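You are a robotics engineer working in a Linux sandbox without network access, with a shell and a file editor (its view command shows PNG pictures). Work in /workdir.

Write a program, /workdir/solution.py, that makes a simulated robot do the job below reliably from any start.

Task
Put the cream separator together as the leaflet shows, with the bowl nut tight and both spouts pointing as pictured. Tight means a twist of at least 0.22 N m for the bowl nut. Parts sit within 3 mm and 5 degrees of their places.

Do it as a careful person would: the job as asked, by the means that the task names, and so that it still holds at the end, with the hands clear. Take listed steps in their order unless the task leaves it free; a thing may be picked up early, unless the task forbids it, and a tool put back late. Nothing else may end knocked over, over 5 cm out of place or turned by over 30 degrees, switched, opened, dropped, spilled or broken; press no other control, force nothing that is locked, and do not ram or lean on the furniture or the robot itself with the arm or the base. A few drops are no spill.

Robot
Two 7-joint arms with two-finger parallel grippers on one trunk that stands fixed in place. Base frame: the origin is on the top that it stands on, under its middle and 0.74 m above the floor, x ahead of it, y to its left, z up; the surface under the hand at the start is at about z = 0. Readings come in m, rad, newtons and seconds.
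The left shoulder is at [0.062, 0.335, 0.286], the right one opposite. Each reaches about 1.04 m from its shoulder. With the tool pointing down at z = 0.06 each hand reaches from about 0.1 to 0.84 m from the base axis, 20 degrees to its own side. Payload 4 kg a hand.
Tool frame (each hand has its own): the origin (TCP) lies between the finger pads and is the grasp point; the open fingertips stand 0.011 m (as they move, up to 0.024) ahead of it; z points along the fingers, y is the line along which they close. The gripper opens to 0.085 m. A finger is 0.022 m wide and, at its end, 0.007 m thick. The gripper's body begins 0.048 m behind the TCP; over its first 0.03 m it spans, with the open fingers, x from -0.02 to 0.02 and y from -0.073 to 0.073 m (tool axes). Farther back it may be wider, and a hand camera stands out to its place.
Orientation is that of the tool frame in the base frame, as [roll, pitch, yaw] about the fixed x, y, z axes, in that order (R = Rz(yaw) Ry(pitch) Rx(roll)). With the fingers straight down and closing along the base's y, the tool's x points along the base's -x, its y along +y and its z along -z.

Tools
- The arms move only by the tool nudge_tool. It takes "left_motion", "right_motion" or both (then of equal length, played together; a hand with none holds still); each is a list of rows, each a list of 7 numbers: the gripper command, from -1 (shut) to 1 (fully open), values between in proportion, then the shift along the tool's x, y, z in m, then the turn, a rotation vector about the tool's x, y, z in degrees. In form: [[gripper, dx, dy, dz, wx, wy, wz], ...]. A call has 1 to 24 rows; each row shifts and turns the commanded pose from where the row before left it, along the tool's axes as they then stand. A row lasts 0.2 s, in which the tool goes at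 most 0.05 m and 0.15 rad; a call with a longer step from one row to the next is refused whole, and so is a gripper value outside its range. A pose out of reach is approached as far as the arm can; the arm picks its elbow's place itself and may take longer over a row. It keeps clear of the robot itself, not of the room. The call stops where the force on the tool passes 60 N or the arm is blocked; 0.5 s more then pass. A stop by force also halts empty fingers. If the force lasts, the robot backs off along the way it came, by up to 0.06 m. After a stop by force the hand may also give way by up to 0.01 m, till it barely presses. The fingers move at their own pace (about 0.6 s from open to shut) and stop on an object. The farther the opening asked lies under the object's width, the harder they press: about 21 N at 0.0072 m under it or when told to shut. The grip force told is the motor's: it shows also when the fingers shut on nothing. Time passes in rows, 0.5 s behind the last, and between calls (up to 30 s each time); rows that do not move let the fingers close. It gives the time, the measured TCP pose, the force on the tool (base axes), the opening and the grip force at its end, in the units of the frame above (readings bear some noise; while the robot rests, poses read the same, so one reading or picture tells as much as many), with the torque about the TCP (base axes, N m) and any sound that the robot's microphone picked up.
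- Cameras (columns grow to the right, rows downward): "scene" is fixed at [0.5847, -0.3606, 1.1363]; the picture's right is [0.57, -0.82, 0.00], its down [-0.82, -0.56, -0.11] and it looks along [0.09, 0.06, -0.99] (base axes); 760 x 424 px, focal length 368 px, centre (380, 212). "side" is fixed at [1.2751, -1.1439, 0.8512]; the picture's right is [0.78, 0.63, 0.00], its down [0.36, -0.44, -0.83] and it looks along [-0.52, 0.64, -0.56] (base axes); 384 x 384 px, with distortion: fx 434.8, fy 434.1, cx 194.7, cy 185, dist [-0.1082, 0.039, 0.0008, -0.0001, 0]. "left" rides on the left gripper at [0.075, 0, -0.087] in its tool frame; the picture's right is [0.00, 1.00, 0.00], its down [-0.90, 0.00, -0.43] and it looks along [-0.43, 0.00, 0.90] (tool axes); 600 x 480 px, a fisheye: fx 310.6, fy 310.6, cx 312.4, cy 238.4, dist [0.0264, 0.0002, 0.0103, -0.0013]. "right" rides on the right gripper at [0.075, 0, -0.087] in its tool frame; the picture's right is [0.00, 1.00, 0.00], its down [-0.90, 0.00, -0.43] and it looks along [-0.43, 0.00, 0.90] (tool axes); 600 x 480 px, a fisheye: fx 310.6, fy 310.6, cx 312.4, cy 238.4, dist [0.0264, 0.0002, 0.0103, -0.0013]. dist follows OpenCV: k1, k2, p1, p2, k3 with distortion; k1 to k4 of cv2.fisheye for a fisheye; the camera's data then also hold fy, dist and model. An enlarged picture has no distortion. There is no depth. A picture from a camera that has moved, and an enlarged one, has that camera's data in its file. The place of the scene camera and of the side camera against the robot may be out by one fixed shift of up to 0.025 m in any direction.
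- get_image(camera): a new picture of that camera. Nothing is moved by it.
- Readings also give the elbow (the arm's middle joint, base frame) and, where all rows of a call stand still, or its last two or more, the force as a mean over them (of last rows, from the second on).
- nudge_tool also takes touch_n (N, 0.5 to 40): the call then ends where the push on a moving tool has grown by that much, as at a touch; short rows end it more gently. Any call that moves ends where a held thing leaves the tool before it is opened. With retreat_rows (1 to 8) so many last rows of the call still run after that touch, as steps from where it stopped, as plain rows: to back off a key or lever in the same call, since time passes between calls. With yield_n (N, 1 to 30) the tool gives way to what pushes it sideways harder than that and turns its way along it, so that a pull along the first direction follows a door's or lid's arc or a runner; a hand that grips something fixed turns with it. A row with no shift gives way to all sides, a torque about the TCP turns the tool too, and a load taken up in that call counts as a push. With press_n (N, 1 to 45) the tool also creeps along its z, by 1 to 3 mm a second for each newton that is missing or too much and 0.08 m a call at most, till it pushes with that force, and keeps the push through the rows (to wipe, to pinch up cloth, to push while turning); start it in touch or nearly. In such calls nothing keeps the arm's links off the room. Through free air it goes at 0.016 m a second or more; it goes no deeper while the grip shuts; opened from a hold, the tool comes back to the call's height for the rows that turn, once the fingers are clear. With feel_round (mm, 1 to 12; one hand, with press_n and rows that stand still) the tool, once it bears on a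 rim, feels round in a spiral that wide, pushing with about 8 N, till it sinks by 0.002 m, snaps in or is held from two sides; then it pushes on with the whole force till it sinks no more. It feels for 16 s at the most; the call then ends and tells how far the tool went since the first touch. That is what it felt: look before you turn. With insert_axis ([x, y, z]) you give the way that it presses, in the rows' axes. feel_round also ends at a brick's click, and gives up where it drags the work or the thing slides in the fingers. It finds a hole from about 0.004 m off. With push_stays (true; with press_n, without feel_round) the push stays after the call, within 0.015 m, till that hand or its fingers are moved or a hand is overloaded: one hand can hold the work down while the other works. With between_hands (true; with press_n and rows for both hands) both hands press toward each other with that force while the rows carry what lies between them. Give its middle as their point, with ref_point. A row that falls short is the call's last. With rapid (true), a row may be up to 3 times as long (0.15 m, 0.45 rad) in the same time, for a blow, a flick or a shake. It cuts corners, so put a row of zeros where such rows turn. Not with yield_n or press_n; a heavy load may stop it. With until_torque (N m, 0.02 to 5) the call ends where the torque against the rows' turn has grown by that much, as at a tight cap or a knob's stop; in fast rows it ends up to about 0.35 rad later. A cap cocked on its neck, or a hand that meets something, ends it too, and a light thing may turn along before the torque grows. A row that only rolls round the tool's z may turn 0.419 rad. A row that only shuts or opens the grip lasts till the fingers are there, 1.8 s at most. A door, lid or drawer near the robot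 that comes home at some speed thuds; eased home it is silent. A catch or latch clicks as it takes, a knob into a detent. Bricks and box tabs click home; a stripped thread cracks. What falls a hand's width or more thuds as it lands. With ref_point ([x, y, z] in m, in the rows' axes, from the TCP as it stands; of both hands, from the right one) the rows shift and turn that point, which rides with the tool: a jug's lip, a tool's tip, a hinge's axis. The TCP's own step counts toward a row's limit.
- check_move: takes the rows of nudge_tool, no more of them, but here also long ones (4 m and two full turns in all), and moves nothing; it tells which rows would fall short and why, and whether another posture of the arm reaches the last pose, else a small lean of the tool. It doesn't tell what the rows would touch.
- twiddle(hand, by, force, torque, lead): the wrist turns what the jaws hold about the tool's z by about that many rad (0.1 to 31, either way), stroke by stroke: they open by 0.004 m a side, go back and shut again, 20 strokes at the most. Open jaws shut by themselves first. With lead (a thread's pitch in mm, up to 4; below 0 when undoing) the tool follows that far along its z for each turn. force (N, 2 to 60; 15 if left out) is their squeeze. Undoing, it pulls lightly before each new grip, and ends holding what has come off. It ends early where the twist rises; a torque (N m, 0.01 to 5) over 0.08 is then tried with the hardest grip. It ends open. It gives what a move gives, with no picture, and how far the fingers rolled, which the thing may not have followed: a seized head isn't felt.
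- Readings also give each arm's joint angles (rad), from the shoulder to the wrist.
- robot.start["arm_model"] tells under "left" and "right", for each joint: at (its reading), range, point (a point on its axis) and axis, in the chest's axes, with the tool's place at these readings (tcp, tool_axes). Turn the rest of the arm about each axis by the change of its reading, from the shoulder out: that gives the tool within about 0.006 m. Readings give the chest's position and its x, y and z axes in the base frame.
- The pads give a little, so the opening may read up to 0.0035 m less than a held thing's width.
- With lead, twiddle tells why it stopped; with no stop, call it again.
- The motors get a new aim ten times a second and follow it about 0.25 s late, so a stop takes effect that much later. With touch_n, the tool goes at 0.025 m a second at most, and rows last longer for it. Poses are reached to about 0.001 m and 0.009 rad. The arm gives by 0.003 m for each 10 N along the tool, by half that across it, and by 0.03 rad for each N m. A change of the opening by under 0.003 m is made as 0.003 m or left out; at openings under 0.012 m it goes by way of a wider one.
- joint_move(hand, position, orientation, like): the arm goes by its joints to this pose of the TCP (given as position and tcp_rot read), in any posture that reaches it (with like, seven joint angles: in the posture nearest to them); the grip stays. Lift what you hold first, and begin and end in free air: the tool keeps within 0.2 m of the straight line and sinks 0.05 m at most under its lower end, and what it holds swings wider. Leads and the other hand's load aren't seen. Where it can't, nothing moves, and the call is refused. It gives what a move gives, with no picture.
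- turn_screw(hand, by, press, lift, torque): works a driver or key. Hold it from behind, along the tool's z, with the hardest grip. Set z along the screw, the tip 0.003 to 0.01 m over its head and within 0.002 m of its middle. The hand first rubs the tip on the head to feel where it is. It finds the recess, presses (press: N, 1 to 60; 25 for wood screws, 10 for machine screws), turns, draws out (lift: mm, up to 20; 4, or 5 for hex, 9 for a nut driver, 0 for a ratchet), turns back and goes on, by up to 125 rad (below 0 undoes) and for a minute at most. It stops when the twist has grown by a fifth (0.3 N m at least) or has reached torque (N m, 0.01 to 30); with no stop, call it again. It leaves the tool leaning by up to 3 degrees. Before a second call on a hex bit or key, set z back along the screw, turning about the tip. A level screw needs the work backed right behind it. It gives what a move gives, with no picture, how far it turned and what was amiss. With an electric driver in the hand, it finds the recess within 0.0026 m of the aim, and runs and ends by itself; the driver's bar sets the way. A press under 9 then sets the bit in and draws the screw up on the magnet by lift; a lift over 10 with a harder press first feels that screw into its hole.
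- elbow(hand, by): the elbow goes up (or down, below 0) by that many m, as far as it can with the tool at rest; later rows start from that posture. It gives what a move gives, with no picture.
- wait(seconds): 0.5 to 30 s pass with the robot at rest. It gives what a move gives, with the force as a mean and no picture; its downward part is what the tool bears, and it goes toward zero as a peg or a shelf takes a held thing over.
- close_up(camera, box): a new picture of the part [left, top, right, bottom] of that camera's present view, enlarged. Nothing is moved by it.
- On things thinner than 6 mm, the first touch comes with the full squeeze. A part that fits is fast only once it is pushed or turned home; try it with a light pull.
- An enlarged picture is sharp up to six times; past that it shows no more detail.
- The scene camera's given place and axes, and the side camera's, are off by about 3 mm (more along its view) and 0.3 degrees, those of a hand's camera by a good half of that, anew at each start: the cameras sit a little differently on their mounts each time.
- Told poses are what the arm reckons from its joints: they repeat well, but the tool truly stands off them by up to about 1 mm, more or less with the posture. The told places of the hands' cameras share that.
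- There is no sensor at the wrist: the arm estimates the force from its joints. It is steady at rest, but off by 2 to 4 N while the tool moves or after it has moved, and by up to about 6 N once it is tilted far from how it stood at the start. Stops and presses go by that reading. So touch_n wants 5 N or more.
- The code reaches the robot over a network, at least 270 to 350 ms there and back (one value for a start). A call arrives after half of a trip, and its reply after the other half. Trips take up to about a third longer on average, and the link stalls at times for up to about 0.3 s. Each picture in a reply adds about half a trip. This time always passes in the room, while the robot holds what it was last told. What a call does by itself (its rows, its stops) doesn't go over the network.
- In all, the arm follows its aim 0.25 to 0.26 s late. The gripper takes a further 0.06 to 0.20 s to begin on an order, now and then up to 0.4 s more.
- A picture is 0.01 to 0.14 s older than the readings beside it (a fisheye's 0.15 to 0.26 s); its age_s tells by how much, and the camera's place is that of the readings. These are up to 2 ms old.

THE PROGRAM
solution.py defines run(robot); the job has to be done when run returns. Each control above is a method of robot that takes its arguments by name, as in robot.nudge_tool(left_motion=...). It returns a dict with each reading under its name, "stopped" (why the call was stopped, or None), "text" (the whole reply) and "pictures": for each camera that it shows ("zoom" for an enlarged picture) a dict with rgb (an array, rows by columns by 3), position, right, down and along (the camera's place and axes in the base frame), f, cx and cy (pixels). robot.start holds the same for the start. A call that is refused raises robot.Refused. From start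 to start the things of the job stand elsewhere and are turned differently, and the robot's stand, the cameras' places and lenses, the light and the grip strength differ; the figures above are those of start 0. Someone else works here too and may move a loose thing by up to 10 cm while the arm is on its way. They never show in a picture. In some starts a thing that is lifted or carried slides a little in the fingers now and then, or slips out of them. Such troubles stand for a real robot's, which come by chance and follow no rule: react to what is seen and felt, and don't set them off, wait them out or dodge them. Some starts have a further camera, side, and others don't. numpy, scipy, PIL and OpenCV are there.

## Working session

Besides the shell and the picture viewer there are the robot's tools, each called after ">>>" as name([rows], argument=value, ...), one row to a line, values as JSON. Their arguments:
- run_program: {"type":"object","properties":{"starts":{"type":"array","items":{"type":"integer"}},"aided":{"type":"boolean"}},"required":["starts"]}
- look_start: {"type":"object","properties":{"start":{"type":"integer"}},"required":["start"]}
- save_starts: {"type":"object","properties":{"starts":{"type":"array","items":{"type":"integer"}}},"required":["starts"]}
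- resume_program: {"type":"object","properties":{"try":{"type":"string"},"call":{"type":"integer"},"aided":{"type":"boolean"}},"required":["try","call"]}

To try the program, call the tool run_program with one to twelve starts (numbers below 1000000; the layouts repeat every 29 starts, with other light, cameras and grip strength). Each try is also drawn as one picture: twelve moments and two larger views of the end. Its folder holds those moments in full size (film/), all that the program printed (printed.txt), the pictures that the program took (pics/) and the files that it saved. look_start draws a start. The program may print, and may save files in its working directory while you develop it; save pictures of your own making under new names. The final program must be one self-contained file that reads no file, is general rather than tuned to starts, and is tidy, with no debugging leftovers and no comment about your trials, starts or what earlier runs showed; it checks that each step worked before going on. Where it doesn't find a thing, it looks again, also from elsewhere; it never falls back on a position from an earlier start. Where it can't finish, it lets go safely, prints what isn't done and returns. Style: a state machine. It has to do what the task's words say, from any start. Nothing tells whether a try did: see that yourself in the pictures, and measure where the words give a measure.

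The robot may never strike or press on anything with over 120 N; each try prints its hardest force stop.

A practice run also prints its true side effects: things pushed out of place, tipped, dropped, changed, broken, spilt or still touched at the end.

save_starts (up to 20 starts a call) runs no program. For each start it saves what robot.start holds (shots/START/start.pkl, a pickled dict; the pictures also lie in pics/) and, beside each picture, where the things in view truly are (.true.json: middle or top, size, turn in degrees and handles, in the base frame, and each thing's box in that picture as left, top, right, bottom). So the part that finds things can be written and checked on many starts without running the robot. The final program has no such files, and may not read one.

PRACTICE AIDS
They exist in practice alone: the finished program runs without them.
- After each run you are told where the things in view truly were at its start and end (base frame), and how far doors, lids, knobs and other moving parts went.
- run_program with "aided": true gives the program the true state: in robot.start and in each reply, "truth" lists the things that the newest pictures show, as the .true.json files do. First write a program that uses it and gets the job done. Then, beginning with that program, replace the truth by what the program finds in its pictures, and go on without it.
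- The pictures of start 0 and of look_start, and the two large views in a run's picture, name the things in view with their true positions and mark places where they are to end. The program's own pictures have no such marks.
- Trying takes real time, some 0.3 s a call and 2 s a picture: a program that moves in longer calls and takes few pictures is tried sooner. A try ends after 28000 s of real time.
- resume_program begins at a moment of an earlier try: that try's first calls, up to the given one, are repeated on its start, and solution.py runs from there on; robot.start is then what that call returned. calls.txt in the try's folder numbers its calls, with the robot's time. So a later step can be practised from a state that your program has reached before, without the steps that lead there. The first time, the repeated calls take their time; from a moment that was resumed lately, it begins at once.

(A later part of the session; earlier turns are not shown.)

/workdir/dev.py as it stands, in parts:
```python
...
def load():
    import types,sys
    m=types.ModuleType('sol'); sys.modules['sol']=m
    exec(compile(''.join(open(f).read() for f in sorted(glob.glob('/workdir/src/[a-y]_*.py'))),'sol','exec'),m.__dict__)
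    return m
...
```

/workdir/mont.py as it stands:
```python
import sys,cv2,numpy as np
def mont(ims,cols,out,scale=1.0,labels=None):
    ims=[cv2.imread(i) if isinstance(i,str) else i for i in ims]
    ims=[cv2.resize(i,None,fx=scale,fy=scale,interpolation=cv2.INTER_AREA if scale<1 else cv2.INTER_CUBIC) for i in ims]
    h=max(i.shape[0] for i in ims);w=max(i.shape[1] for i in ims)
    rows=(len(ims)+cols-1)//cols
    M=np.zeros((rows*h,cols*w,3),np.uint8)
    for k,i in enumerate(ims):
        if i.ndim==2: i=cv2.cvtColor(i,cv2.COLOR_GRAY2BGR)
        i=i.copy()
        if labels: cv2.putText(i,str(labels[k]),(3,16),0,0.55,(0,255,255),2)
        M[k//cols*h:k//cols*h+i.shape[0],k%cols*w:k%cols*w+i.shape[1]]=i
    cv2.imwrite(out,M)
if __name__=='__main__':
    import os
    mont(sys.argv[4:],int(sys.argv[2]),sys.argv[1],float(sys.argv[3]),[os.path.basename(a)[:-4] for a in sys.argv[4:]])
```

View /workdir/v/a.png

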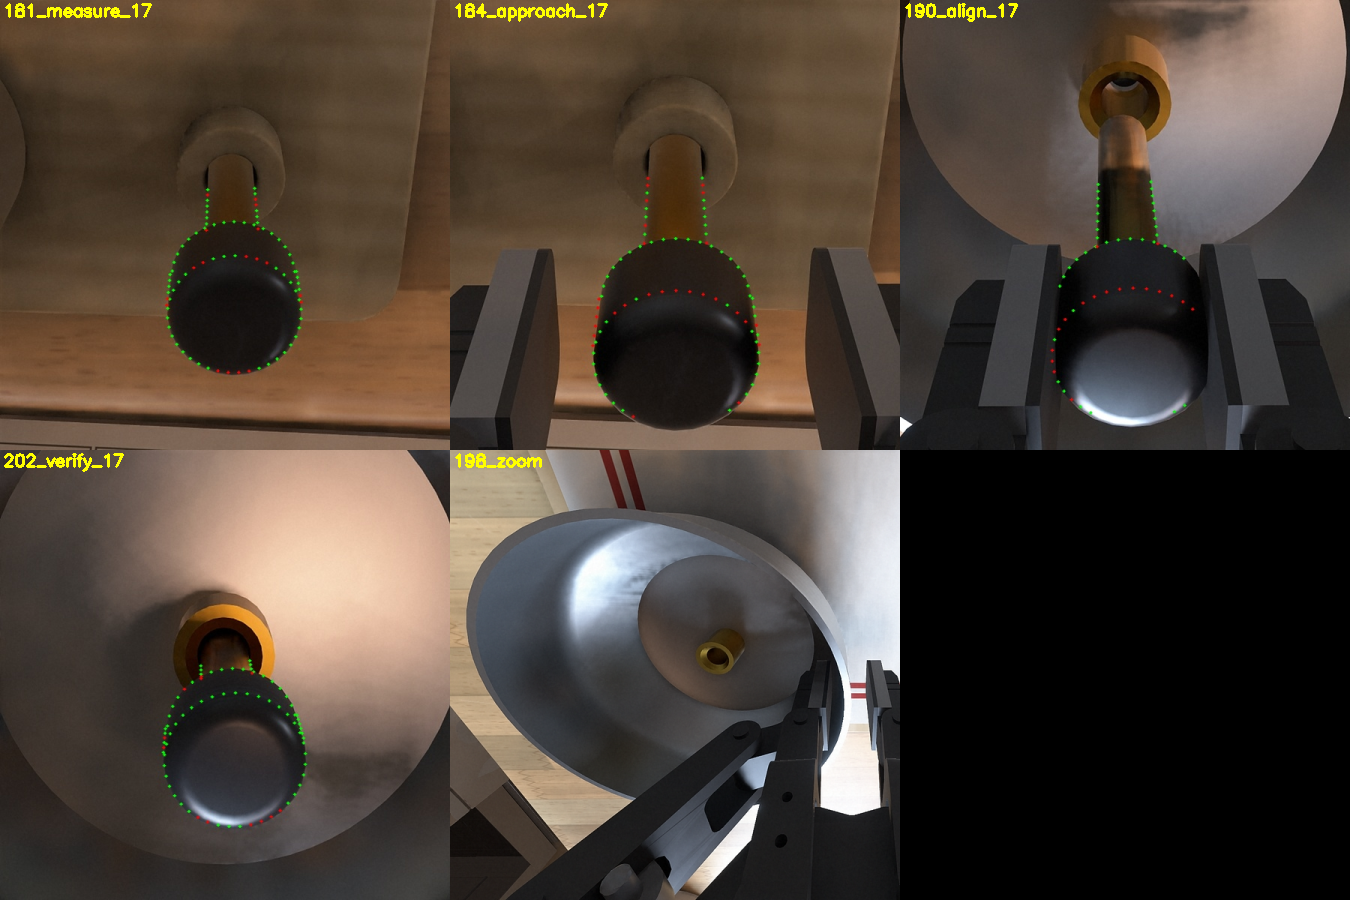

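```bash
cd /workdir; cat src/a_vision.py; cat src/d_table.py
```

```text
"""Assembles the cream separator in the leaflet's order.

Every part is a body of revolution. It is found and measured by fitting its
circular edges to pictures of the hand cameras: where it lies, how it sits in
the fingers, and how it sits on the stand afterwards. Lengths are in metres,
except in the drawings of the parts, which are in millimetres.
"""
from collections import Counter
from dataclasses import dataclass, field, replace
from enum import Enum, auto

import cv2
import numpy as np
from scipy import fft, ndimage
from scipy.spatial.transform import Rotation

cv2.setNumThreads(1)

MM = 1e-3
UP = np.array([0.0, 0.0, 1.0])


# ---------------------------------------------------------------- geometry

def unit(v):
    return v / np.linalg.norm(v, axis=-1, keepdims=True)


def wrap(angle, period=360.0):
    return (angle + period / 2) % period - period / 2


def heading(degrees):
    return np.array([np.cos(np.radians(degrees)), np.sin(np.radians(degrees)), 0.0])


def bearing(v):
    return float(np.degrees(np.arctan2(v[1], v[0])))


def turn(axis, degrees):
    return Rotation.from_rotvec(np.radians(degrees) * np.asarray(axis, float)).as_matrix()


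def swing(a, b):
    """The smallest rotation that takes direction a to direction b."""
    axis = np.cross(a, b)
    size = np.linalg.norm(axis)
    if size < 1e-9:
        return np.eye(3) if a @ b > 0 else turn([1, 0, 0], 180)
    return Rotation.from_rotvec(axis / size * np.arctan2(size, a @ b)).as_matrix()


def at_height(p, z):
    return np.array([p[0], p[1], z])


def apart(a, b):
    """Distance of two points as seen from above."""
    return float(np.hypot(a[0] - b[0], a[1] - b[1]))


def circle(radius, z, count):
    t = np.linspace(0, 2 * np.pi, count, endpoint=False)
    return np.stack([radius * np.cos(t), radius * np.sin(t), np.full_like(t, z)], 1)


@dataclass
class Pose:
    """Where a round part is: the middle of its foot, and its axis."""
    foot: np.ndarray
    axis: np.ndarray = field(default_factory=UP.copy)
    support: float = 0.0

    @property
    def tilt(self):
        return float(np.degrees(np.arccos(np.clip(self.axis[2], -1, 1))))

    def along(self, height):
        return self.foot + self.axis * height

    def tipped(self, height):
        """This pose, and poses tipped to all sides about the point at a height on its axis."""
        frame = swing(UP, self.axis)
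        axes = [frame @ unit(point) for slope, count in ((0, 1), (0.2, 6), (0.45, 12))
                for point in circle(slope, 1.0, count)]
        return [Pose(self.along(height) - height * axis, axis) for axis in axes]


class Shape:
    """Drawing of a round part: its cross-section, its circular edges (radius,
    height), its straight walls (radius, from, to) and patches of its colour."""
    CELL = 0.25 * MM

    def __init__(self, section, rings, walls=(), colour=None, patches=()):
        self.section = np.array(section, float) * MM
        self.rings = np.array(rings, float).reshape(-1, 2) * MM
        self.walls = np.array(walls, float).reshape(-1, 3) * MM
        self.patches = np.array(patches, float).reshape(-1, 2) * MM
        self.colour = colour
        self.radius, self.height = self.section.max(0)
        margin = 4
        mirrored = np.round(self.section / self.CELL).astype(np.int32) + margin
        mirrored[self.section[:, 0] == 0, 0] = 0
        solid = np.zeros(mirrored.max(0)[::-1] + margin, np.uint8)
        cv2.fillPoly(solid, [mirrored], 1)
        self.solid = cv2.erode(solid, np.ones((5, 5), np.uint8))[margin:, margin:] > 0

    def hides(self, points, eye):
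        """Which points the part's own body hides from the eye, all in the part's frame."""
        reach = np.arange(1.2 * MM, np.hypot(2 * self.radius, self.height), 0.6 * MM)
        q = points[:, None] + unit(eye - points)[:, None] * reach[None, :, None]
        rows, cols = self.solid.shape
        row = np.round(q[..., 2] / self.CELL).astype(int)
        col = np.minimum(np.round(np.hypot(q[..., 0], q[..., 1]) / self.CELL).astype(int), cols - 1)
        inside = (row >= 0) & (row < rows)
        return (self.solid[np.clip(row, 0, rows - 1), col] & inside).any(1)

    def outline(self, eye):
        """Points on the edges that the eye sees, with their directions, in the part's frame."""
        points, tangents = [], []
        for radius, z in self.rings:
            points.append(circle(radius, z, int(28 + 1100 * radius)))
            tangents.append(np.cross(UP, points[-1]) / radius)
        off = np.hypot(eye[0], eye[1])
        for radius, low, high in self.walls:
            if off > 1.3 * radius:
                z = np.linspace(low, high, int(4 + (high - low) / (4 * MM)))
                for side in (-1, 1):
                    t = np.arctan2(eye[1], eye[0]) + side * np.arccos(radius / off)
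                    points.append(np.stack([np.full_like(z, radius * np.cos(t)),
                                            np.full_like(z, radius * np.sin(t)), z], 1))
                    tangents.append(np.tile(UP, (len(z), 1)))
        points, tangents = np.concatenate(points), np.concatenate(tangents)
        seen = ~self.hides(points, eye)
        return points[seen], tangents[seen]


def in_boxes(points, eye, boxes):
    """Which points have one of the boxes (low corner, high corner) between them and the eye."""
    hit = np.zeros(len(points), bool)
    ray = points - eye
    ray = np.where(np.abs(ray) < 1e-9, 1e-9, ray)
    for low, high in boxes:
        a, b = (low - eye) / ray, (high - eye) / ray
        enter, leave = np.minimum(a, b).max(1), np.maximum(a, b).min(1)
        hit |= (enter < leave) & (enter < 1) & (leave > 0)
    return hit


# ------------------------------------------------------------------ vision

def sample(image, uv):
    grid = uv.reshape(-1, uv.shape[-2], 2).astype(np.float32)
    values = cv2.remap(image, grid, None, cv2.INTER_LINEAR, borderMode=cv2.BORDER_CONSTANT)
    return values.reshape(*uv.shape[:-1], -1)


def gradients(rgb, blur):
    soft = cv2.GaussianBlur(np.sqrt(rgb.astype(np.float32) + 8), (0, 0), blur)
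    return cv2.Sobel(soft, -1, 1, 0) / 8, cv2.Sobel(soft, -1, 0, 1) / 8


def grain(gx, gy, contrast):
    """Direction of the edge at each pixel as a doubled angle, at most 1 in size."""
    xx, yy, xy = (gx * gx).sum(-1), (gy * gy).sum(-1), (gx * gy).sum(-1)
    return ((xx - yy + 2j * xy) / (xx + yy + contrast ** 2)).astype(np.complex64)


class Camera:
    """Projection of a picture, with the camera's place corrected by its measured mount."""

    def __init__(self, picture, mount):
        told = Rotation.from_matrix(np.array([picture[k] for k in ("right", "down", "along")]).T)
        self.eye = np.asarray(picture["position"]) + told.apply(mount[:3])
        self.axes = (told * Rotation.from_rotvec(mount[3:])).as_matrix()
        self.focus = np.array([picture["f"], picture.get("fy", picture["f"])])
        self.centre = np.array([picture["cx"], picture["cy"]])
        self.fisheye = picture["dist"] if picture.get("model") == "fisheye" else None
        self.size = np.array(picture["rgb"].shape[1::-1])

    def pixels(self, points):
        q = (points - self.eye) @ self.axes
        if self.fisheye is None:
            return self.centre + self.focus * q[..., :2] / np.maximum(q[..., 2:], 1e-3)
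        off = np.linalg.norm(q[..., :2], axis=-1, keepdims=True) + 1e-12
        angle = np.arctan2(off, q[..., 2:])
        bent = angle * (1 + sum(k * angle ** (2 * i + 2) for i, k in enumerate(self.fisheye)))
        return self.centre + self.focus * q[..., :2] / off * bent

    def shows(self, points, margin=4):
        uv = self.pixels(points)
        return ((uv > margin) & (uv < self.size - 1 - margin)).all(-1)


class View(Camera):
    """An enlarged picture in which parts are searched and measured."""

    def __init__(self, picture, mount, blocked=None):
        super().__init__(picture, mount)
        self.rgb = picture["rgb"]
        self.blocked = blocked or (lambda points, eye: np.zeros(len(points), bool))
        self.gx, self.gy = gradients(self.rgb, 1.0)
        half = cv2.resize(self.rgb, None, fx=0.5, fy=0.5, interpolation=cv2.INTER_AREA)
        self.coarse = ndimage.gaussian_filter(grain(*gradients(half, 0.7), 0.22), 0.8)

    def scale(self, point):
        """Pixels to the metre at a point."""
        return self.focus[0] / max((point - self.eye) @ self.axes[:, 2], 0.02)

    def edges_of(self, shape, pose, behind=()):
        """The part's edge points and directions that should show in the picture."""
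        frame = swing(UP, pose.axis)
        points, tangents = shape.outline((self.eye - pose.foot) @ frame)
        points, tangents = pose.foot + points @ frame.T, tangents @ frame.T
        seen = self.clear(points, behind)
        return points[seen], tangents[seen]

    def clear(self, points, behind=()):
        seen = self.shows(points) & ~self.blocked(points, self.eye)
        for shape, pose in behind:
            frame = swing(UP, pose.axis)
            local, eye = (points - pose.foot) @ frame, (self.eye - pose.foot) @ frame
            sight = unit(eye - local)
            skip = np.maximum(-local[:, 2:], 0) / np.maximum(sight[:, 2:], 0.2)
            seen &= ~shape.hides(local + sight * skip, eye)
        return seen

    def normals(self, points, tangents):
        uv = self.pixels(points)
        along = unit(self.pixels(points + 0.1 * MM * tangents) - uv + 1e-12)
        return uv, along[:, ::-1] * [1, -1]

    def nearest_edges(self, uv, normal, window):
        """Signed distance from each pixel along its normal to the likeliest edge; nan if none."""
        steps = np.arange(-window - 1, window + 1.01, 0.5)
        line = uv[:, None] + steps[None, :, None] * normal[:, None]
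        gx, gy = sample(self.gx, line), sample(self.gy, line)
        nx, ny = normal[:, None, :1], normal[:, None, 1:]
        across = np.linalg.norm(gx * nx + gy * ny, axis=-1)
        clean = (across - 2 * np.linalg.norm(gy * nx - gx * ny, axis=-1))[:, 1:-1]
        peak = (across[:, 1:-1] >= across[:, :-2]) & (across[:, 1:-1] > across[:, 2:]) & (clean > 0.07)
        merit = np.where(peak, np.tanh(clean / 0.3) * np.exp(-1.2 * (steps[1:-1] / window) ** 2), 0)
        row, best = np.arange(len(uv)), merit.argmax(1) + 1
        a, b, c = across[row, best - 1], across[row, best], across[row, best + 1]
        offset = steps[best] + 0.25 * (a - c) / np.minimum(a - 2 * b + c, -1e-9)
        return np.where(merit.max(1) > 0, offset, np.nan)

    def support(self, points, tangents):
        """Share of the points that lie on an edge of the picture."""
        if len(points) < 12:
            return 0.0
        slack = float(np.clip(0.2 * MM * self.scale(points.mean(0)), 0.9, 2.0))
        return float(np.mean(np.abs(self.nearest_edges(*self.normals(points, tangents), 2.5)) < slack))

    def slide(self, shape, pose, reach, behind):
        """Shifts a pose across the line of sight to where its edges match best."""
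        points, tangents = self.edges_of(shape, pose, behind)
        if len(points) < 20:
            return -1.0, pose
        uv, normal = self.normals(points, tangents)
        scale = self.scale(points.mean(0))
        span = int(reach * scale / 2) + 1
        padded = np.pad(self.coarse, span + 1)
        total = np.zeros((2 * span + 1,) * 2, np.complex64)
        wanted = ((normal[:, 0] - 1j * normal[:, 1]) ** 2).astype(np.complex64)
        for (u, v), direction in zip(np.round((uv - 0.5) / 2).astype(int) + 1, wanted):
            total += padded[v:v + 2 * span + 1, u:u + 2 * span + 1] * direction
        v, u = np.unravel_index(total.real.argmax(), total.shape)
        shift = self.axes[:, :2] @ (np.array([u, v]) - span) * 2 / scale
        return total.real[v, u] / (len(uv) + 20), replace(pose, foot=pose.foot + shift)

    def refine(self, shape, pose, prior, slack, lean, behind):
        """Gauss-Newton fit of a pose to the nearest edges. The prior holds the
        height to within slack (m) and the axis to within lean (degrees)."""
        foot, axis = pose.foot.copy(), pose.axis.copy()
        for window in (7, 5, 4, 3, 2.5, 2.5):
            points, tangents = self.edges_of(shape, Pose(foot, axis), behind)
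            if len(points) < 20:
                return Pose(foot, axis)
            uv, normal = self.normals(points, tangents)
            offset = self.nearest_edges(uv, normal, window)
            found = np.isfinite(offset)
            if found.sum() < 12:
                return Pose(foot, axis)
            points, uv, normal, offset = points[found], uv[found], normal[found], offset[found]
            pivots = swing(UP, axis)[:, :2].T
            motions = [*np.eye(3)] + [np.cross(pivot, points - foot) for pivot in pivots]
            slope = np.stack([((self.pixels(points + 1e-5 * m) - uv) * normal).sum(1) / 1e-5 for m in motions], 1)
            stiff = np.array([1 / 0.02, 1 / 0.02, 1 / slack] + [1 / np.radians(lean)] * 2) ** 2
            pull = np.array([0, 0, prior.foot[2] - foot[2], *(pivots @ np.cross(axis, prior.axis))])
            step = np.zeros(5)
            for _ in range(4):
                weight = 0.3 / (1 + ((offset - slope @ step) / (0.25 * window)) ** 2)
                step = np.linalg.solve(slope.T @ (slope * weight[:, None]) + np.diag(stiff),
                                       slope.T @ (weight * offset) + stiff * pull)
            foot = foot + step[:3]
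            axis = Rotation.from_rotvec(step[3:] @ pivots).apply(axis)
        pose = Pose(foot, axis)
        return replace(pose, support=self.support(*self.edges_of(shape, pose, behind)))

    def fit(self, shape, guesses, reach=5 * MM, depth=5 * MM, slack=5 * MM, lean=1.0, behind=()):
        """The best pose within reach (across the sight) and depth (along it) of any guess."""
        tried = []
        for guess in guesses:
            middle = guess.along(shape.rings[:, 1].mean())
            distance = np.linalg.norm(middle - self.eye)
            pitch = 3.0 * distance / (shape.rings[:, 0].max() * self.scale(middle))
            for k in range(-int(depth / pitch + 0.5), int(depth / pitch + 0.5) + 1):
                moved = replace(guess, foot=guess.foot + k * pitch * unit(middle - self.eye))
                tried.append((*self.slide(shape, moved, reach, behind), guess))
        tried.sort(key=lambda t: -t[0])
        poses = [self.refine(shape, pose, guess, slack, lean, behind) for _, pose, guess in tried[:3]]
        return max(poses, key=lambda pose: pose.support)

    def best_turn(self, lines, pose, angles, behind=()):
        """Of the angles about the pose's axis, the one at which the lines (pairs of
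        points in the part's frame, or a function of the eye that gives them) show
        best as edges, and the share of them that does."""
        merits = []
        for angle in angles:
            points, tangents = self.lines_at(lines, pose, angle, behind)
            if len(points) < 12:
                merits.append(0.0)
                continue
            offset = self.nearest_edges(*self.normals(points, tangents), 4.0)
            merits.append(np.nansum(np.exp(-(offset / 2.5) ** 2)) / (len(points) + 10))
        return float(angles[int(np.argmax(merits))]), float(max(merits))

    def lines_at(self, lines, pose, angle, behind=()):
        frame = swing(UP, pose.axis) @ turn(UP, angle)
        if callable(lines):
            lines = lines((self.eye - pose.foot) @ frame)
        lines = pose.foot + lines @ frame.T
        share = np.linspace(0, 1, 14)[None, :, None]
        points = (lines[:, :1] * (1 - share) + lines[:, 1:] * share).reshape(-1, 3)
        tangents = np.repeat(unit(lines[:, 1] - lines[:, 0]), share.size, 0)
        seen = self.clear(points, behind)
        return points[seen], tangents[seen]

    def square_turn(self, centre, axes, radius):
        """Angle (degrees, from the first axis) of the square within the radius of a point,
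        in the plane of the first two axes, and how clearly it shows (0 to 1)."""
        x, y = np.meshgrid(*[np.linspace(-radius, radius, 64)] * 2)
        patch = sample(self.rgb, self.pixels(centre + np.dstack([x, y]) @ axes[:, :2].T))
        gx, gy = gradients(patch, 1.3)
        edges = (grain(gx, gy, 0.5) ** 2)[np.hypot(x, y) < radius * 0.95]
        total = edges.sum()
        return float(np.degrees(np.angle(total)) / 4), float(abs(total) / np.abs(edges).sum())

    def tint(self, shape, pose):
        """Median colour of the part's patches: red to green, blue to green, and brightness (logs)."""
        local = np.concatenate([circle(radius, z, 36) for radius, z in shape.patches])
        frame = swing(UP, pose.axis)
        points = pose.foot + local @ frame.T
        points = points[~shape.hides(local, (self.eye - pose.foot) @ frame) & self.clear(points)]
        if len(points) < 5:
            return None
        return log_colour(sample(self.rgb, self.pixels(points)))


class Plan:
    """The edges of a picture laid out on the table's plane, one cell to the millimetre."""

    def __init__(self, view):
        self.view = view
        corners = np.array([[0, 0], [1, 0], [0, 1], [1, 1]]) * view.size
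        rays = np.c_[(corners - view.centre) / view.focus, np.ones(4)] @ view.axes.T
        ground = (view.eye + rays * view.eye[2] / np.maximum(-rays[:, 2:], 0.5))[:, :2]
        self.origin = ground.min(0)
        nx, ny = np.ceil((ground.max(0) - self.origin) / MM).astype(int)
        self.cells = np.dstack(np.meshgrid(np.arange(nx), np.arange(ny))).astype(np.float32)
        grid = np.dstack([self.origin + self.cells * MM, np.zeros((ny, nx))])
        soft = cv2.GaussianBlur(view.rgb, (0, 0), max(0.4 * MM * view.scale(grid[ny // 2, nx // 2]), 0.3))
        edges = grain(*gradients(sample(soft, view.pixels(grid)), 0.6), 0.3) * view.shows(grid, 6)
        self.spectrum = fft.fft2(edges, [fft.next_fast_len(n + 110) for n in (ny, nx)])

    def circles(self, radius):
        """How well a circle of this radius shows around each cell."""
        span = np.arange(-int(radius / MM) - 3, int(radius / MM) + 4)
        spoke = span[None] + 1j * span[:, None]
        band = np.exp(-((np.abs(spoke) - radius / MM) / 0.9) ** 2)
        kernel = np.zeros_like(self.spectrum)
        kernel[np.ix_(span, span)] = band * np.conj(spoke) ** 2 / (np.abs(spoke) ** 2 + 1e-6) / band.sum()
        rows, cols = self.cells.shape[:2]
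        return fft.ifft2(self.spectrum * fft.fft2(kernel)).real[:rows, :cols].copy()

    def search(self, shape, levels, count):
        """The likeliest places of an upright part, each as its poses at one or more of the levels."""
        eye, peaks = self.view.eye, []
        under_eye = ((eye[:2] - self.origin) / MM).astype(np.float32)
        for level in levels:
            total, weights = 0.0, 0.0
            for radius, z in shape.rings:
                weight = np.sqrt(radius) * np.mean(~shape.hides(circle(radius, z, 12), np.array([0.06, 0, 0.3])))
                grown = float(eye[2] / (eye[2] - level - z))
                seen_at = under_eye + (self.cells - under_eye) * grown
                total = total + float(weight) * sample(self.circles(radius * grown), seen_at)[..., 0]
                weights += float(weight)
            total /= weights
            for v, u in np.argwhere((total == cv2.dilate(total, np.ones((15, 15)))) & (total > 0.1)):
                peaks.append((total[v, u], Pose(at_height(self.origin + self.cells[v, u] * MM, level))))
        places = []
        for _, pose in sorted(peaks, key=lambda peak: -peak[0]):
            same = [place for place in places if apart(place[0].foot, pose.foot) < 10 * MM]
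            if same:
                same[0].append(pose)
            elif len(places) < count:
                places.append([pose])
        return places


def log_colour(rgb):
    r, g, b = np.log(rgb.reshape(-1, 3).astype(float) + 6).T
    return np.array([np.median(r - g), np.median(b - g), np.median(g)])


def solve_mount(sightings, height):
    """The camera's shift and turn on its mount that makes sightings (view, point) of one
    point agree. The point is known to be at a height."""
    slopes, misses = [], []
    for view, point in sightings:
        sight = unit(point - view.eye)
        weight = (np.eye(3) - 0.7 * np.outer(sight, sight)) / (0.2 * MM)
        swung = np.cross(view.axes.T, point - view.eye).T
        slopes.append(weight @ np.c_[view.axes, swung, -np.eye(3)])
        misses.append(-weight @ point)
    prior = np.diag([1 / (2 * MM)] * 3 + [1 / 0.003] * 3 + [0, 0, 1 / (0.5 * MM)])
    slope, miss = np.vstack([*slopes, prior]), np.concatenate([*misses, prior[:, 8] * height])
    return np.linalg.lstsq(slope, miss, rcond=None)[0][:6]


# ------------------------------------------------------------------- table

LEVELS = np.array([0.0, 10.0, 22.5]) * MM   # the table, the trays, the pegs
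SPOUTS = (SKIM, CREAM)


@dataclass(eq=False)
class Part:
    """A part that has been seen. Its turn is the bearing of a spout's tube or of the stand's front."""
    shape: Shape
    pose: Pose
    turn: float = 0.0

    @property
    def middle(self):
        return self.pose.along(self.shape.height / 2)

    @property
    def top(self):
        return self.pose.along(self.shape.height)

    @property
    def extent(self):
        """Radius about its axis within which all of it lies."""
        return TUBE[1, 0] + TUBE_RADIUS if self.shape in SPOUTS else self.shape.radius

    def points(self):
        """Points all over it."""
        points = [circle(radius, z, int(12 + 600 * self.shape.radius)) for radius, z in self.shape.section]
        if self.shape is STAND:
            points.append(GEARS)
        if self.shape in SPOUTS:
            points += [np.linspace(*TUBE, 8) + np.array([0.003, y, TUBE_RADIUS]) for y in (-TUBE_RADIUS, TUBE_RADIUS)]
        return self.pose.foot + np.vstack(points) @ (swing(UP, self.pose.axis) @ turn(UP, self.turn)).T


def credit(view, shape, pose):
    """How well a picture bears out a part at a pose: its edges' support, less for a wrong colour
    and for a part that shows only in part."""
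    frame = swing(UP, pose.axis)
    points = pose.foot + shape.outline((view.eye - pose.foot) @ frame)[0] @ frame.T
    tint = view.tint(shape, pose)
    coloured = tint is not None and COLOURS[shape.colour](*tint)
    return pose.support * min(1.0, view.clear(points).mean() + 0.25) * (1.0 if coloured else 0.6)


def measure_turn(view, part, spread=180):
    """Measures the bearing of a spout's tube or of the stand's front, within spread
    degrees of what it was; tells whether it showed."""
    lines = PLATE if part.shape is STAND else tube_edges
    behind = [(part.shape, part.pose)]
    rough, _ = view.best_turn(lines, part.pose, part.turn + np.arange(-spread, spread, 1.5), behind)
    if part.shape is STAND:
        back = np.linspace((-76, -55, 7), (-76, 55, 7), 12) * MM
        rough = max((rough, rough + 180), key=lambda angle: log_colour(
            sample(view.rgb, view.pixels(part.pose.foot + back @ turn(UP, angle).T)))[0])
    angle, share = view.best_turn(lines, part.pose, rough + np.arange(-11, 11, 0.25), behind)
    if share > 0.3:
        part.turn = wrap(angle)
    return share > 0.3


def sightings(view, wanted):
    """What a picture may show of the wanted parts (shape: count), as (credit, part)."""
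    plan, found = Plan(view), []
    for shape, count in wanted.items():
        for guesses in plan.search(shape, LEVELS[:1] if shape is STAND else LEVELS, 2 + count):
            part = Part(shape, view.fit(shape, guesses, reach=2 * MM, depth=0, slack=1.5 * MM))
            merit = credit(view, shape, part.pose)
            if merit > 0.5:
                if shape in (STAND, *SPOUTS):
                    measure_turn(view, part)
                found.append((merit, part))
    return found


def sort_out(seen, wanted, known):
    """The likeliest of the sightings, no more than are wanted, clear of each other and of the known parts."""
    found = []
    for _, part in sorted(seen, key=lambda sighting: -sighting[0]):
        taken = sum(other.shape is part.shape for other in found)
        free = all(apart(part.middle, other.middle) > 0.75 * max(part.shape.radius, other.shape.radius) + 5 * MM
                   for other in [*known, *found])
        if free and taken < wanted[part.shape]:
            found.append(part)
    return found


def clearance(points, place, axes, opening):
    """The least gap between the points and a gripper that comes straight down to a pose."""
    points = points[np.hypot(*(points - place + 0.1 * axes[:, 2])[:, :2].T) < 0.2]
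    gaps = [1.0]
    for drop in np.arange(0, 0.081, 0.02):
        local = (points - place - drop * UP) @ axes
        for low, high in gripper_boxes(opening):
            outside = np.maximum(low - local, local - high)
            gap = np.linalg.norm(np.maximum(outside, 0), axis=1) + np.minimum(outside.max(1), 0)
            gaps.append(gap.min(initial=1.0))
    return min(gaps)


def headroom(points, place, radius):
    """The height above which something of this radius, under a gripper, is clear of the points round a place."""
    off = np.hypot(*(points - place)[:, :2].T)
    return float(np.max(points[:, 2] - 1.5 * np.maximum(off - radius, 0), initial=0.04))
```

```bash
cd /workdir; python3 - <<'E'
import pickle,glob,numpy as np
np.set_printoptions(precision=1,suppress=True)
for s in (0,3,6,8,9,11,17,25,26,28):
    t=pickle.load(open(sorted(glob.glob(f'runs/027_start{s}/ov/*verify_16.pkl'))[-1],'rb'))
    for k in ('align','verify'):
        d=pickle.load(open(sorted(glob.glob(f'runs/027_start{s}/ov/*{k}_17.pkl'))[-1],'rb'))
        f,a=d['pose']
        print(s,k,'foot',(f-t['pose'][0])[:2]*1e3,'knob',(f+0.07*a-t['pose'][0])[:2]*1e3,'tilt',np.degrees(a[:2]), 'eye',(np.array(d['pic']['position'])-f)*1e3)
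E
python3 mont.py v/a.png 3 0.75 runs/027_start6/pics/231_zoom.png runs/027_start6/pics/233_zoom.png runs/027_start6/pics/237_zoom.png runs/027_start3/ov/*verify_17.jpg runs/027_start11/ov/*verify_17.jpg runs/027_start28/ov/*verify_17.jpg
```

```text
0 align foot [-2.8 -0.6] knob [-0.8 -0.9] tilt [ 1.6 -0.2] eye [ 76.1  -0.4 171.5]
0 verify foot [1.1 0.2] knob [3.6 1.1] tilt [2.1 0.7] eye [ 35.1  -0.3 214.6]
3 align foot [0.9 0.9] knob [1.5 0.9] tilt [ 0.5 -0. ] eye [ 75.9  -0.1 172.6]
3 verify foot [ 1.1 -0.9] knob [1.3 2.3] tilt [0.2 2.6] eye [ 36.6   1.4 214.5]
6 align foot [-2.1  0.4] knob [-0. -1.] tilt [ 1.7 -1.2] eye [ 76.8  -1.4 171.6]
6 verify foot [1.  0.3] knob [-4.3 -1.5] tilt [-4.3 -1.5] eye [ 35.   -1.4 214.1]
8 align foot [-1.7  0.2] knob [1.4 0.5] tilt [2.5 0.2] eye [ 77.6  -0.2 171.2]
8 verify foot [ 1.7 -0.4] knob [1.8 3.2] tilt [0.1 2.9] eye [ 34.6   1.9 215.1]
9 align foot [-0.6 -0.1] knob [ 0.6 -0.3] tilt [ 0.9 -0.2] eye [ 77.8  -0.4 172.1]
9 verify foot [ 1.6 -0.3] knob [3.7 1.3] tilt [1.7 1.3] eye [ 36.3   1.1 214.4]
11 align foot [-2.6 -0.9] knob [ 1.1 -0. ] tilt [3.  0.7] eye [ 79.2   0.5 170.5]
11 verify foot [1.8 0.8] knob [-1.5 -1.7] tilt [-2.7 -2.1] eye [ 35.    0.1 214.7]
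17 align foot [-1.9 -0.6] knob [-0.5  0.5] tilt [1.1 0.9] eye [ 77.2   1.1 171.6]
17 verify foot [1.8 0.6] knob [ 1.2 -3.2] tilt [-0.5 -3.1] eye [ 36.2  -0.1 214.8]
25 align foot [-0.3 -0.5] knob [ 1.3 -1.4] tilt [ 1.3 -0.8] eye [ 76.5  -1.3 172.4]
25 verify foot [ 1.5 -0.3] knob [1.9 3. ] tilt [0.3 2.7] eye [ 34.9   0.1 214.1]
26 align foot [-0.7 -1.2] knob [-0.  -1.2] tilt [0.5 0. ] eye [ 76.6   0.6 172.6]
26 verify foot [ 1.2 -0. ] knob [ 2.6 -3.2] tilt [ 1.1 -2.6] eye [ 36.5  -0.9 213.9]
28 align foot [-0.4  0.7] knob [1.2 1.9] tilt [1.3 0.9] eye [ 75.6   0.8 172. ]
28 verify foot [1.3 0.1] knob [-0.4  3.5] tilt [-1.4  2.8] eye [ 35.2   0.4 213.8]
```

View /workdir/v/a.png

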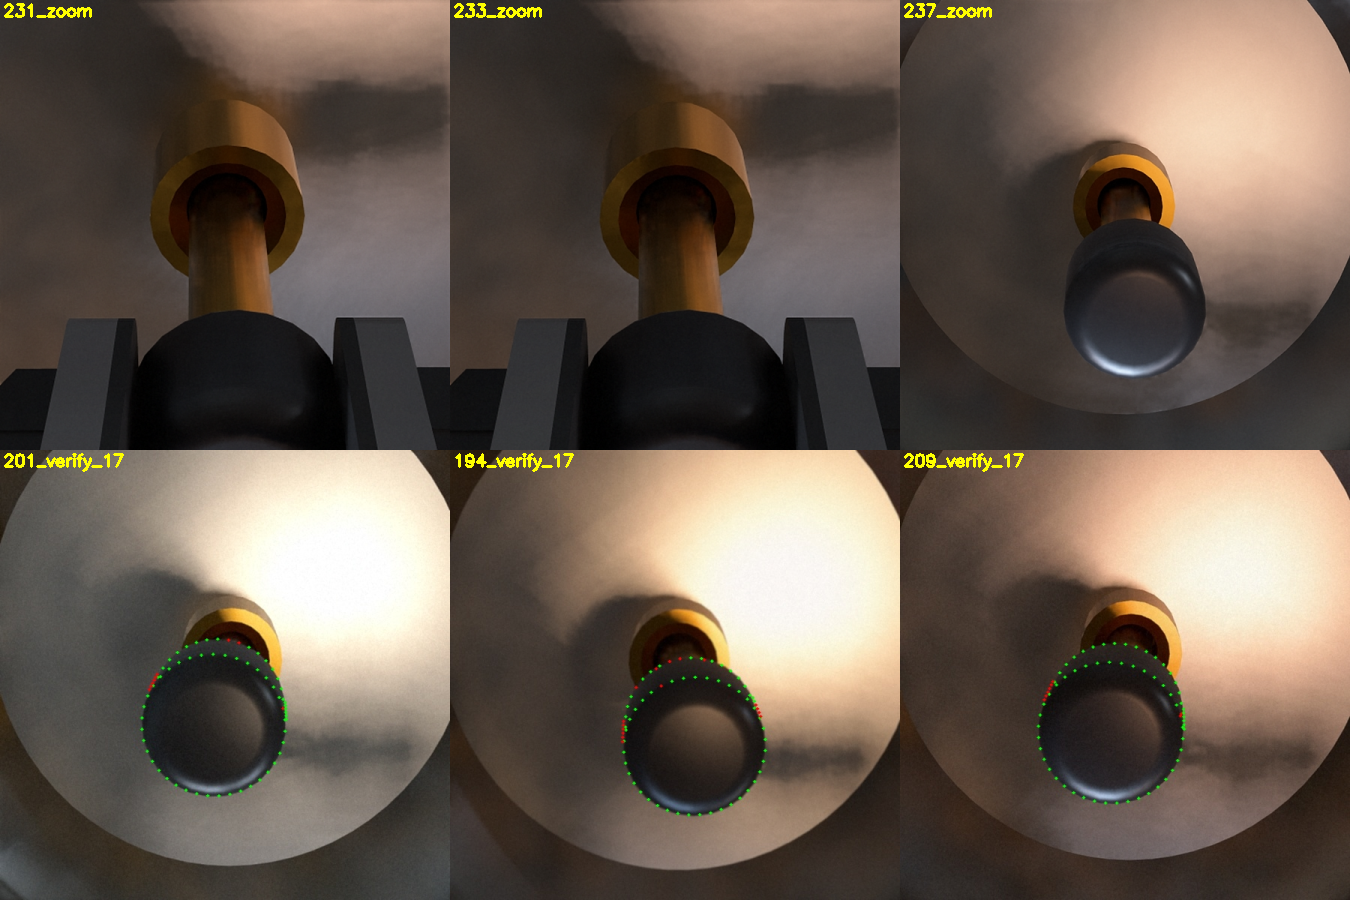

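```bash
cd /workdir; for k in 0 12 13 14 15 16; do echo "== step $k"; for s in 0 3 6 8 9 11 14 17 25 26 28; do f=runs/027_start$s/log.txt; a=$(grep "insert($k)" $f | tail -1 | sed 's/.*t=[0-9]* //'); n=$(grep -n "verify($k)" $f | tail -1 | cut -d: -f1); b=$(head -$n $f | grep "fit verify" | tail -1 | sed 's/.*verify//; s/at \[.*\] tilt/tilt/');  n=$(grep -n " align($k)" $f | tail -1 | cut -d: -f1); c=$(head -$n $f | grep "fit align" | tail -1 | sed 's/.*align//; s/at \[.*\] tilt/tilt/'); echo "$s align$c | ins $a | ver$b"; done; done
```

```text
== step 0
0 align BOTTOM d [ 0.8 -0.4  0.2] tilt 0.4 0.71 | ins [-0.1 -0.1  0.3] w 15.6 | ver BOTTOM d [-0.4  0.3  0.6] tilt 0.1 0.76
3 align BOTTOM d [ 0.2  0.6 -1.9] tilt 0.5 0.78 | ins [ 0.9 -0.5  0.2] w 16.1 | ver BOTTOM d [ 0.1 -0.4 -0.1] tilt 0.2 0.77
6 align BOTTOM d [ 0.4 -1.1 -0.2] tilt 0.4 0.74 | ins [-0.1 -0.1 -0.4] w 15.7 | ver BOTTOM d [-0.5  0.8  0.1] tilt 0.3 0.78
8 align BOTTOM d [0.4 0.6 0.8] tilt 0.8 0.77 | ins [0.7 0.  0.6] w 15.9 | ver BOTTOM d [-0.3  0.2  0. ] tilt 0.3 0.73
9 align BOTTOM d [ 0.4 -0.3  0.5] tilt 0.4 0.70 | ins [ 0.1 -0.3  0.4] w 16.0 | ver BOTTOM d [0.5 0.  0.5] tilt 0.1 0.76
11 align BOTTOM d [-0.3  0.4  0.3] tilt 0.4 0.73 | ins [-0.1 -0.5 -0.3] w 16.0 | ver BOTTOM d [0.1 0.  0.1] tilt 0.1 0.76
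14 align BOTTOM d [ 0.4 -1.   0.3] tilt 0.5 0.71 | ins [ 0.1  0.1 -0. ] w 15.8 | ver BOTTOM d [-0.1  0.2  0.3] tilt 0.2 0.79
17 align BOTTOM d [-0.   0.6  0.4] tilt 0.5 0.73 | ins [ 1.  -0.7  0.1] w 15.9 | ver BOTTOM d [ 0.2 -0.   0.3] tilt 0.1 0.79
25 align BOTTOM d [ 0.5 -1.1  0.9] tilt 0.5 0.73 | ins [ 0.5 -0.4  0.6] w 15.6 | ver BOTTOM d [ 0.1 -0.1  0.8] tilt 0.1 0.76
26 align BOTTOM d [ 0.6 -1.4 -0.2] tilt 0.6 0.70 | ins [-0.6 -0.6 -0.7] w 15.9 | ver BOTTOM d [-0.2  0.1  0.2] tilt 0.1 0.76
28 align BOTTOM d [0.3 1.  0.5] tilt 0.6 0.75 | ins [ 0.6 -0.6  0.5] w 16.0 | ver BOTTOM d [ 0.3 -0.5  0.8] tilt 0.1 0.78
== step 12
0 align SKIM d [-1.4 -1.7 -0.6] tilt 1.0 0.65 | ins [-0.4 -0.3 -1.1] w 4.8 | ver SKIM d [0.3 0.1 0. ] tilt 0.5 0.75
3 align SKIM d [-0.5 -0.4 -3.4] tilt 0.3 0.55 | ins [-0.1 -0.8  1.1] w 4.4 | ver SKIM d [ 0.1 -0.5  0.1] tilt 0.7 0.77
6 align SKIM d [-0.3 -2.  -0.7] tilt 0.7 0.73 | ins [ 0.6 -0.8 -0.8] w 4.8 | ver SKIM d [ 0.7 -0.2  0.3] tilt 0.7 0.79
8 align SKIM d [-1.5  1.5 -4.9] tilt 0.8 0.53 | ins [0.7 0.5 0.7] w 4.1 | ver SKIM d [0.3 0.3 0.1] tilt 0.4 0.69
9 align SKIM d [ 0.5 -1.4 -0.1] tilt 0.9 0.56 | ins [ 0.5 -0.1  0.3] w 4.7 | ver SKIM d [ 0.7 -0.5  0.3] tilt 0.5 0.76
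11 align SKIM d [ 0.7  0.  -1.3] tilt 0.9 0.46 | ins [-0.1  0.3  0.2] w 4.4 | ver SKIM d [ 1.  -0.6 -0.4] tilt 0.8 0.65
14 align SKIM d [-1.4  0.9 -0.5] tilt 0.2 0.74 | ins [-0.1 -0.5 -0.1] w 4.3 | ver SKIM d [ 0.6 -0.5  0.5] tilt 0.7 0.79
17 align SKIM d [ 0.8 -0.6  0. ] tilt 0.2 0.58 | ins [0.1 0.6 0.5] w 4.8 | ver SKIM d [ 0.7 -0.   0.2] tilt 0.6 0.74
25 align SKIM d [ 0.9 -1.6  0.4] tilt 0.7 0.60 | ins [ 0.2 -0.3  0.8] w 4.8 | ver SKIM d [ 0.4 -0.8  0.8] tilt 0.5 0.75
26 align SKIM d [ 0.1 -2.4 -0.6] tilt 0.5 0.71 | ins [0.1 0.5 0.8] w 4.8 | ver SKIM d [0.8 0.2 0.6] tilt 1.2 0.77
28 align SKIM d [-0.9  0.2 -0.2] tilt 0.2 0.60 | ins [-0.4  0.2  0.2] w 4.8 | ver SKIM d [-0.8 -0.4  0.5] tilt 0.4 0.79
== step 13
0 align CREAM d [-0.7 -2.4 -1.7] tilt 1.2 0.54 | ins [ 0.5  0.4 -0.4] w 4.4 | ver CREAM d [0.7 0.7 0.7] tilt 0.8 0.86
3 align CREAM d [-0.5 -0.3 -1.4] tilt 0.6 0.63 | ins [ 1. -1. -1.] w 4.7 | ver CREAM d [1.4 0.  0.4] tilt 0.7 0.89
6 align CREAM d [-0.6 -2.4 -1.2] tilt 0.3 0.61 | ins [ 0.2 -0.3  0.4] w 4.5 | ver CREAM d [0.1 0.4 0.9] tilt 0.7 0.88
8 align CREAM d [ 0.6 -1.8 -1.7] tilt 1.8 0.56 | ins [-0.5 -0.2  0.1] w 4.4 | ver CREAM d [-0.4 -0.   0.4] tilt 0.7 0.88
9 align CREAM d [ 0.2 -1.8 -1.3] tilt 1.0 0.60 | ins [ 0.4 -0.1  0.3] w 4.7 | ver CREAM d [ 0.8 -0.2  0.2] tilt 0.7 0.89
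11 align CREAM d [ 1.6 -1.3 -1.2] tilt 1.1 0.55 | ins [ 0.7 -0.2  0.2] w 4.4 | ver CREAM d [ 0.9 -1.1  0.1] tilt 0.9 0.75
14 align CREAM d [ 0.3 -3.5 -7.9] tilt 1.8 0.65 | ins [-1.  -0.2  1.5] w 4.0 | ver CREAM d [-0.4  0.2  0.7] tilt 0.5 0.94
17 align CREAM d [ 1.  -1.2 -0.7] tilt 1.2 0.64 | ins [-0.4  0.5  0.9] w 4.5 | ver CREAM d [0.7 0.1 0.6] tilt 0.9 0.90
25 align CREAM d [ 0.2 -2.9 -0.4] tilt 1.0 0.68 | ins [-0.3 -0.3  1.1] w 4.4 | ver CREAM d [ 0.1 -0.5  1.4] tilt 0.8 0.89
26 align CREAM d [-0.8 -2.2 -1.9] tilt 0.6 0.71 | ins [ 0.   0.5 -0.9] w 4.5 | ver CREAM d [1.  0.7 0.5] tilt 0.7 0.90
28 align CREAM d [-0.1 -0.5 -0.9] tilt 0.8 0.64 | ins [ 0.1 -0.5 -0.4] w 4.4 | ver CREAM d [ 0.3 -0.2  1.4] tilt 0.9 0.82
== step 14
0 align CHAMBER d [ 0.3 -1.6 -0.2] tilt 0.9 0.64 | ins [-0.8 -0.5  0.5] w 4.1 | ver CHAMBER d [-0.5 -0.8 -0.2] tilt 1.8 0.68
3 align CHAMBER d [-0.6 -0.8 -0.5] tilt 0.5 0.64 | ins [ 0.2 -1.   0.1] w 3.9 | ver CHAMBER d [ 0.3 -1.   0.2] tilt 1.6 0.68
6 align CHAMBER d [-0.8 -2.3 -0.4] tilt 0.6 0.67 | ins [-0.3 -0.3  0.3] w 3.8 | ver CHAMBER d [-0.  -0.8  0.1] tilt 1.5 0.73
8 align CHAMBER d [ 0.1  2.1 -0.8] tilt 0.7 0.69 | ins [ 1.1 -0.1 -0.2] w 4.1 | ver CHAMBER d [ 0.9  0.2 -0.3] tilt 0.7 0.62
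9 align CHAMBER d [-0.3  0.8 -0.8] tilt 0.2 0.71 | ins [ 0.2  0.3 -0. ] w 4.0 | ver CHAMBER d [1.1 0.3 0.3] tilt 1.5 0.68
11 align CHAMBER d [ 0.6  2.3 -0.6] tilt 0.4 0.69 | ins [-0.3 -0.8 -0.4] w 4.0 | ver CHAMBER d [ 0.2 -1.6 -0.5] tilt 1.7 0.71
14 align CHAMBER d [-0.1  0.3  0.1] tilt 0.1 0.72 | ins [0.5 0.2 0.3] w 4.0 | ver CHAMBER d [0.3 0.5 0.1] tilt 1.1 0.72
17 align CHAMBER d [ 1.  -0.3 -0.4] tilt 0.9 0.63 | ins [ 0.6 -0.6  0.1] w 3.9 | ver CHAMBER d [ 1.2 -0.9  0. ] tilt 1.6 0.64
25 align CHAMBER d [-0.1  0.3  0.1] tilt 0.3 0.73 | ins [-0.3  0.7  0.3] w 4.0 | ver CHAMBER d [-0.1  0.3  0.5] tilt 1.9 0.69
26 align CHAMBER d [ 0.4  0.7 -0.5] tilt 0.5 0.77 | ins [ 0.1 -0.1  0.2] w 3.9 | ver CHAMBER d [ 0.3 -0.3  0.4] tilt 1.8 0.72
28 align CHAMBER d [ 0.2 -0.2  0.1] tilt 0.9 0.63 | ins [-0.7  0.6  1.1] w 4.0 | ver CHAMBER d [-0.5  0.1  0.3] tilt 1.7 0.72
== step 15
0 align FLOAT d [-0.6 -0.4 -0.8] tilt 0.9 0.62 | ins [-0.2  0.2  0.1] w 11.6 | ver FLOAT d [-0.1  0.4  0.4] tilt 0.9 0.77
3 align FLOAT d [-0.1  0.4 -0.4] tilt 1.2 0.63 | ins [ 0.2 -0.5  0.6] w 11.7 | ver FLOAT d [-1.8  0.  -3.2] tilt 1.8 0.68
6 align FLOAT d [-0.2 -1.  -0.7] tilt 0.7 0.62 | ins [ 0.  -0.2  0.4] w 11.5 | ver FLOAT d [-0.4 -0.3  1. ] tilt 0.7 0.84
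8 align FLOAT d [ 0.1  0.4 -0.6] tilt 1.2 0.62 | ins [0.4 0.2 0.1] w 11.5 | ver FLOAT d [-0.2 -0.2 -2.1] tilt 0.7 0.75
9 align FLOAT d [-0.  -0.  -0.6] tilt 0.9 0.58 | ins [1.1 0.3 0.7] w 11.5 | ver FLOAT d [ 0.6 -0.1  0.7] tilt 0.5 0.78
11 align FLOAT d [ 0.2  0.2 -0.5] tilt 1.2 0.68 | ins [ 0.2 -0.1  0.6] w 11.5 | ver FLOAT d [-1.5 -0.2 -2.5] tilt 1.4 0.63
14 align FLOAT d [-0.  -1.  -0.3] tilt 0.7 0.64 | ins [-0.5 -0.2  0.9] w 11.5 | ver FLOAT d [-1.1 -0.1  0.9] tilt 0.6 0.81
17 align FLOAT d [-0.2  0.3 -0.3] tilt 1.2 0.58 | ins [0.7 0.5 1.1] w 11.7 | ver FLOAT d [ 0.1  0.6 -2.2] tilt 0.6 0.78
25 align FLOAT d [-0.  -0.9  0.5] tilt 0.9 0.69 | ins [ 0.1 -0.3  1.3] w 11.6 | ver FLOAT d [-0.1 -0.4  1.4] tilt 0.6 0.77
26 align FLOAT d [-0.7 -0.8 -1.4] tilt 1.1 0.69 | ins [-0.4  0.2  0.2] w 11.7 | ver FLOAT d [-0.1  0.1  1. ] tilt 0.5 0.79
28 align FLOAT d [0.2 0.7 0.3] tilt 0.9 0.61 | ins [0.2 0.1 1.5] w 11.5 | ver FLOAT d [-1.7 -0.1 -2.8] tilt 1.7 0.63
== step 16
0 align TANK d [-2.2 -2.2 -2.7] tilt 0.7 0.81 | ins [-1.1 -0.1 -1.7] w 4.1 | ver TANK d [-0.7 -0.2 -1.5] tilt 0.0 0.93
3 align TANK d [-0.2 -1.1 -2. ] tilt 0.3 0.80 | ins [-0.4 -0.7 -1.6] w 3.9 | ver TANK d [-0.3 -0.2 -1.4] tilt 0.1 0.96
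6 align TANK d [-1.1 -2.7 -2.1] tilt 0.2 0.81 | ins [-0.4 -0.7 -1.5] w 3.8 | ver TANK d [-0.1 -0.4 -1.2] tilt 0.3 0.93
8 align TANK d [ 1.9 -1.5 -7.3] tilt 0.6 0.80 | ins [ 0.2 -0.2 -1.9] w 4.4 | ver TANK d [ 0.2 -0.7 -1.7] tilt 0.2 0.91
9 align TANK d [-0.9 -1.9 -2. ] tilt 0.2 0.80 | ins [ 0.8  0.  -1.4] w 4.0 | ver TANK d [ 0.9 -0.4 -1.2] tilt 0.1 0.96
11 align TANK d [ 3.5 -1.1 -1.4] tilt 0.2 0.79 | ins [-0.4 -0.5 -1.5] w 4.0 | ver TANK d [-0.5 -0.5 -1.5] tilt 0.2 0.89
14 align TANK d [ 1.4 -2.7 -1.9] tilt 0.3 0.87 | ins [ 0.2 -1.  -1.6] w 4.3 | ver TANK d [-0.6 -0.9 -1.5] tilt 0.1 0.96
17 align TANK d [-2.1 -1.3 -2.5] tilt 0.4 0.82 | ins [ 1.1 -0.3 -1.5] w 3.9 | ver TANK d [ 1.1 -0.  -1.2] tilt 0.1 0.96
25 align TANK d [ 0.8 -2.7 -1.3] tilt 0.3 0.79 | ins [-0.1 -0.1 -0.7] w 4.0 | ver TANK d [-0.3 -0.3 -0.8] tilt 0.0 0.94
26 align TANK d [ 2.3 -2.6 -2.6] tilt 0.5 0.82 | ins [ 0.2  0.1 -1.4] w 3.9 | ver TANK d [ 0.7  0.4 -1.3] tilt 0.1 0.95
28 align TANK d [-2.5 -0.7 -1.6] tilt 0.4 0.77 | ins [-0.3 -0.6 -0.8] w 4.0 | ver TANK d [ 0.3 -1.2 -1. ] tilt 0.1 0.96
```

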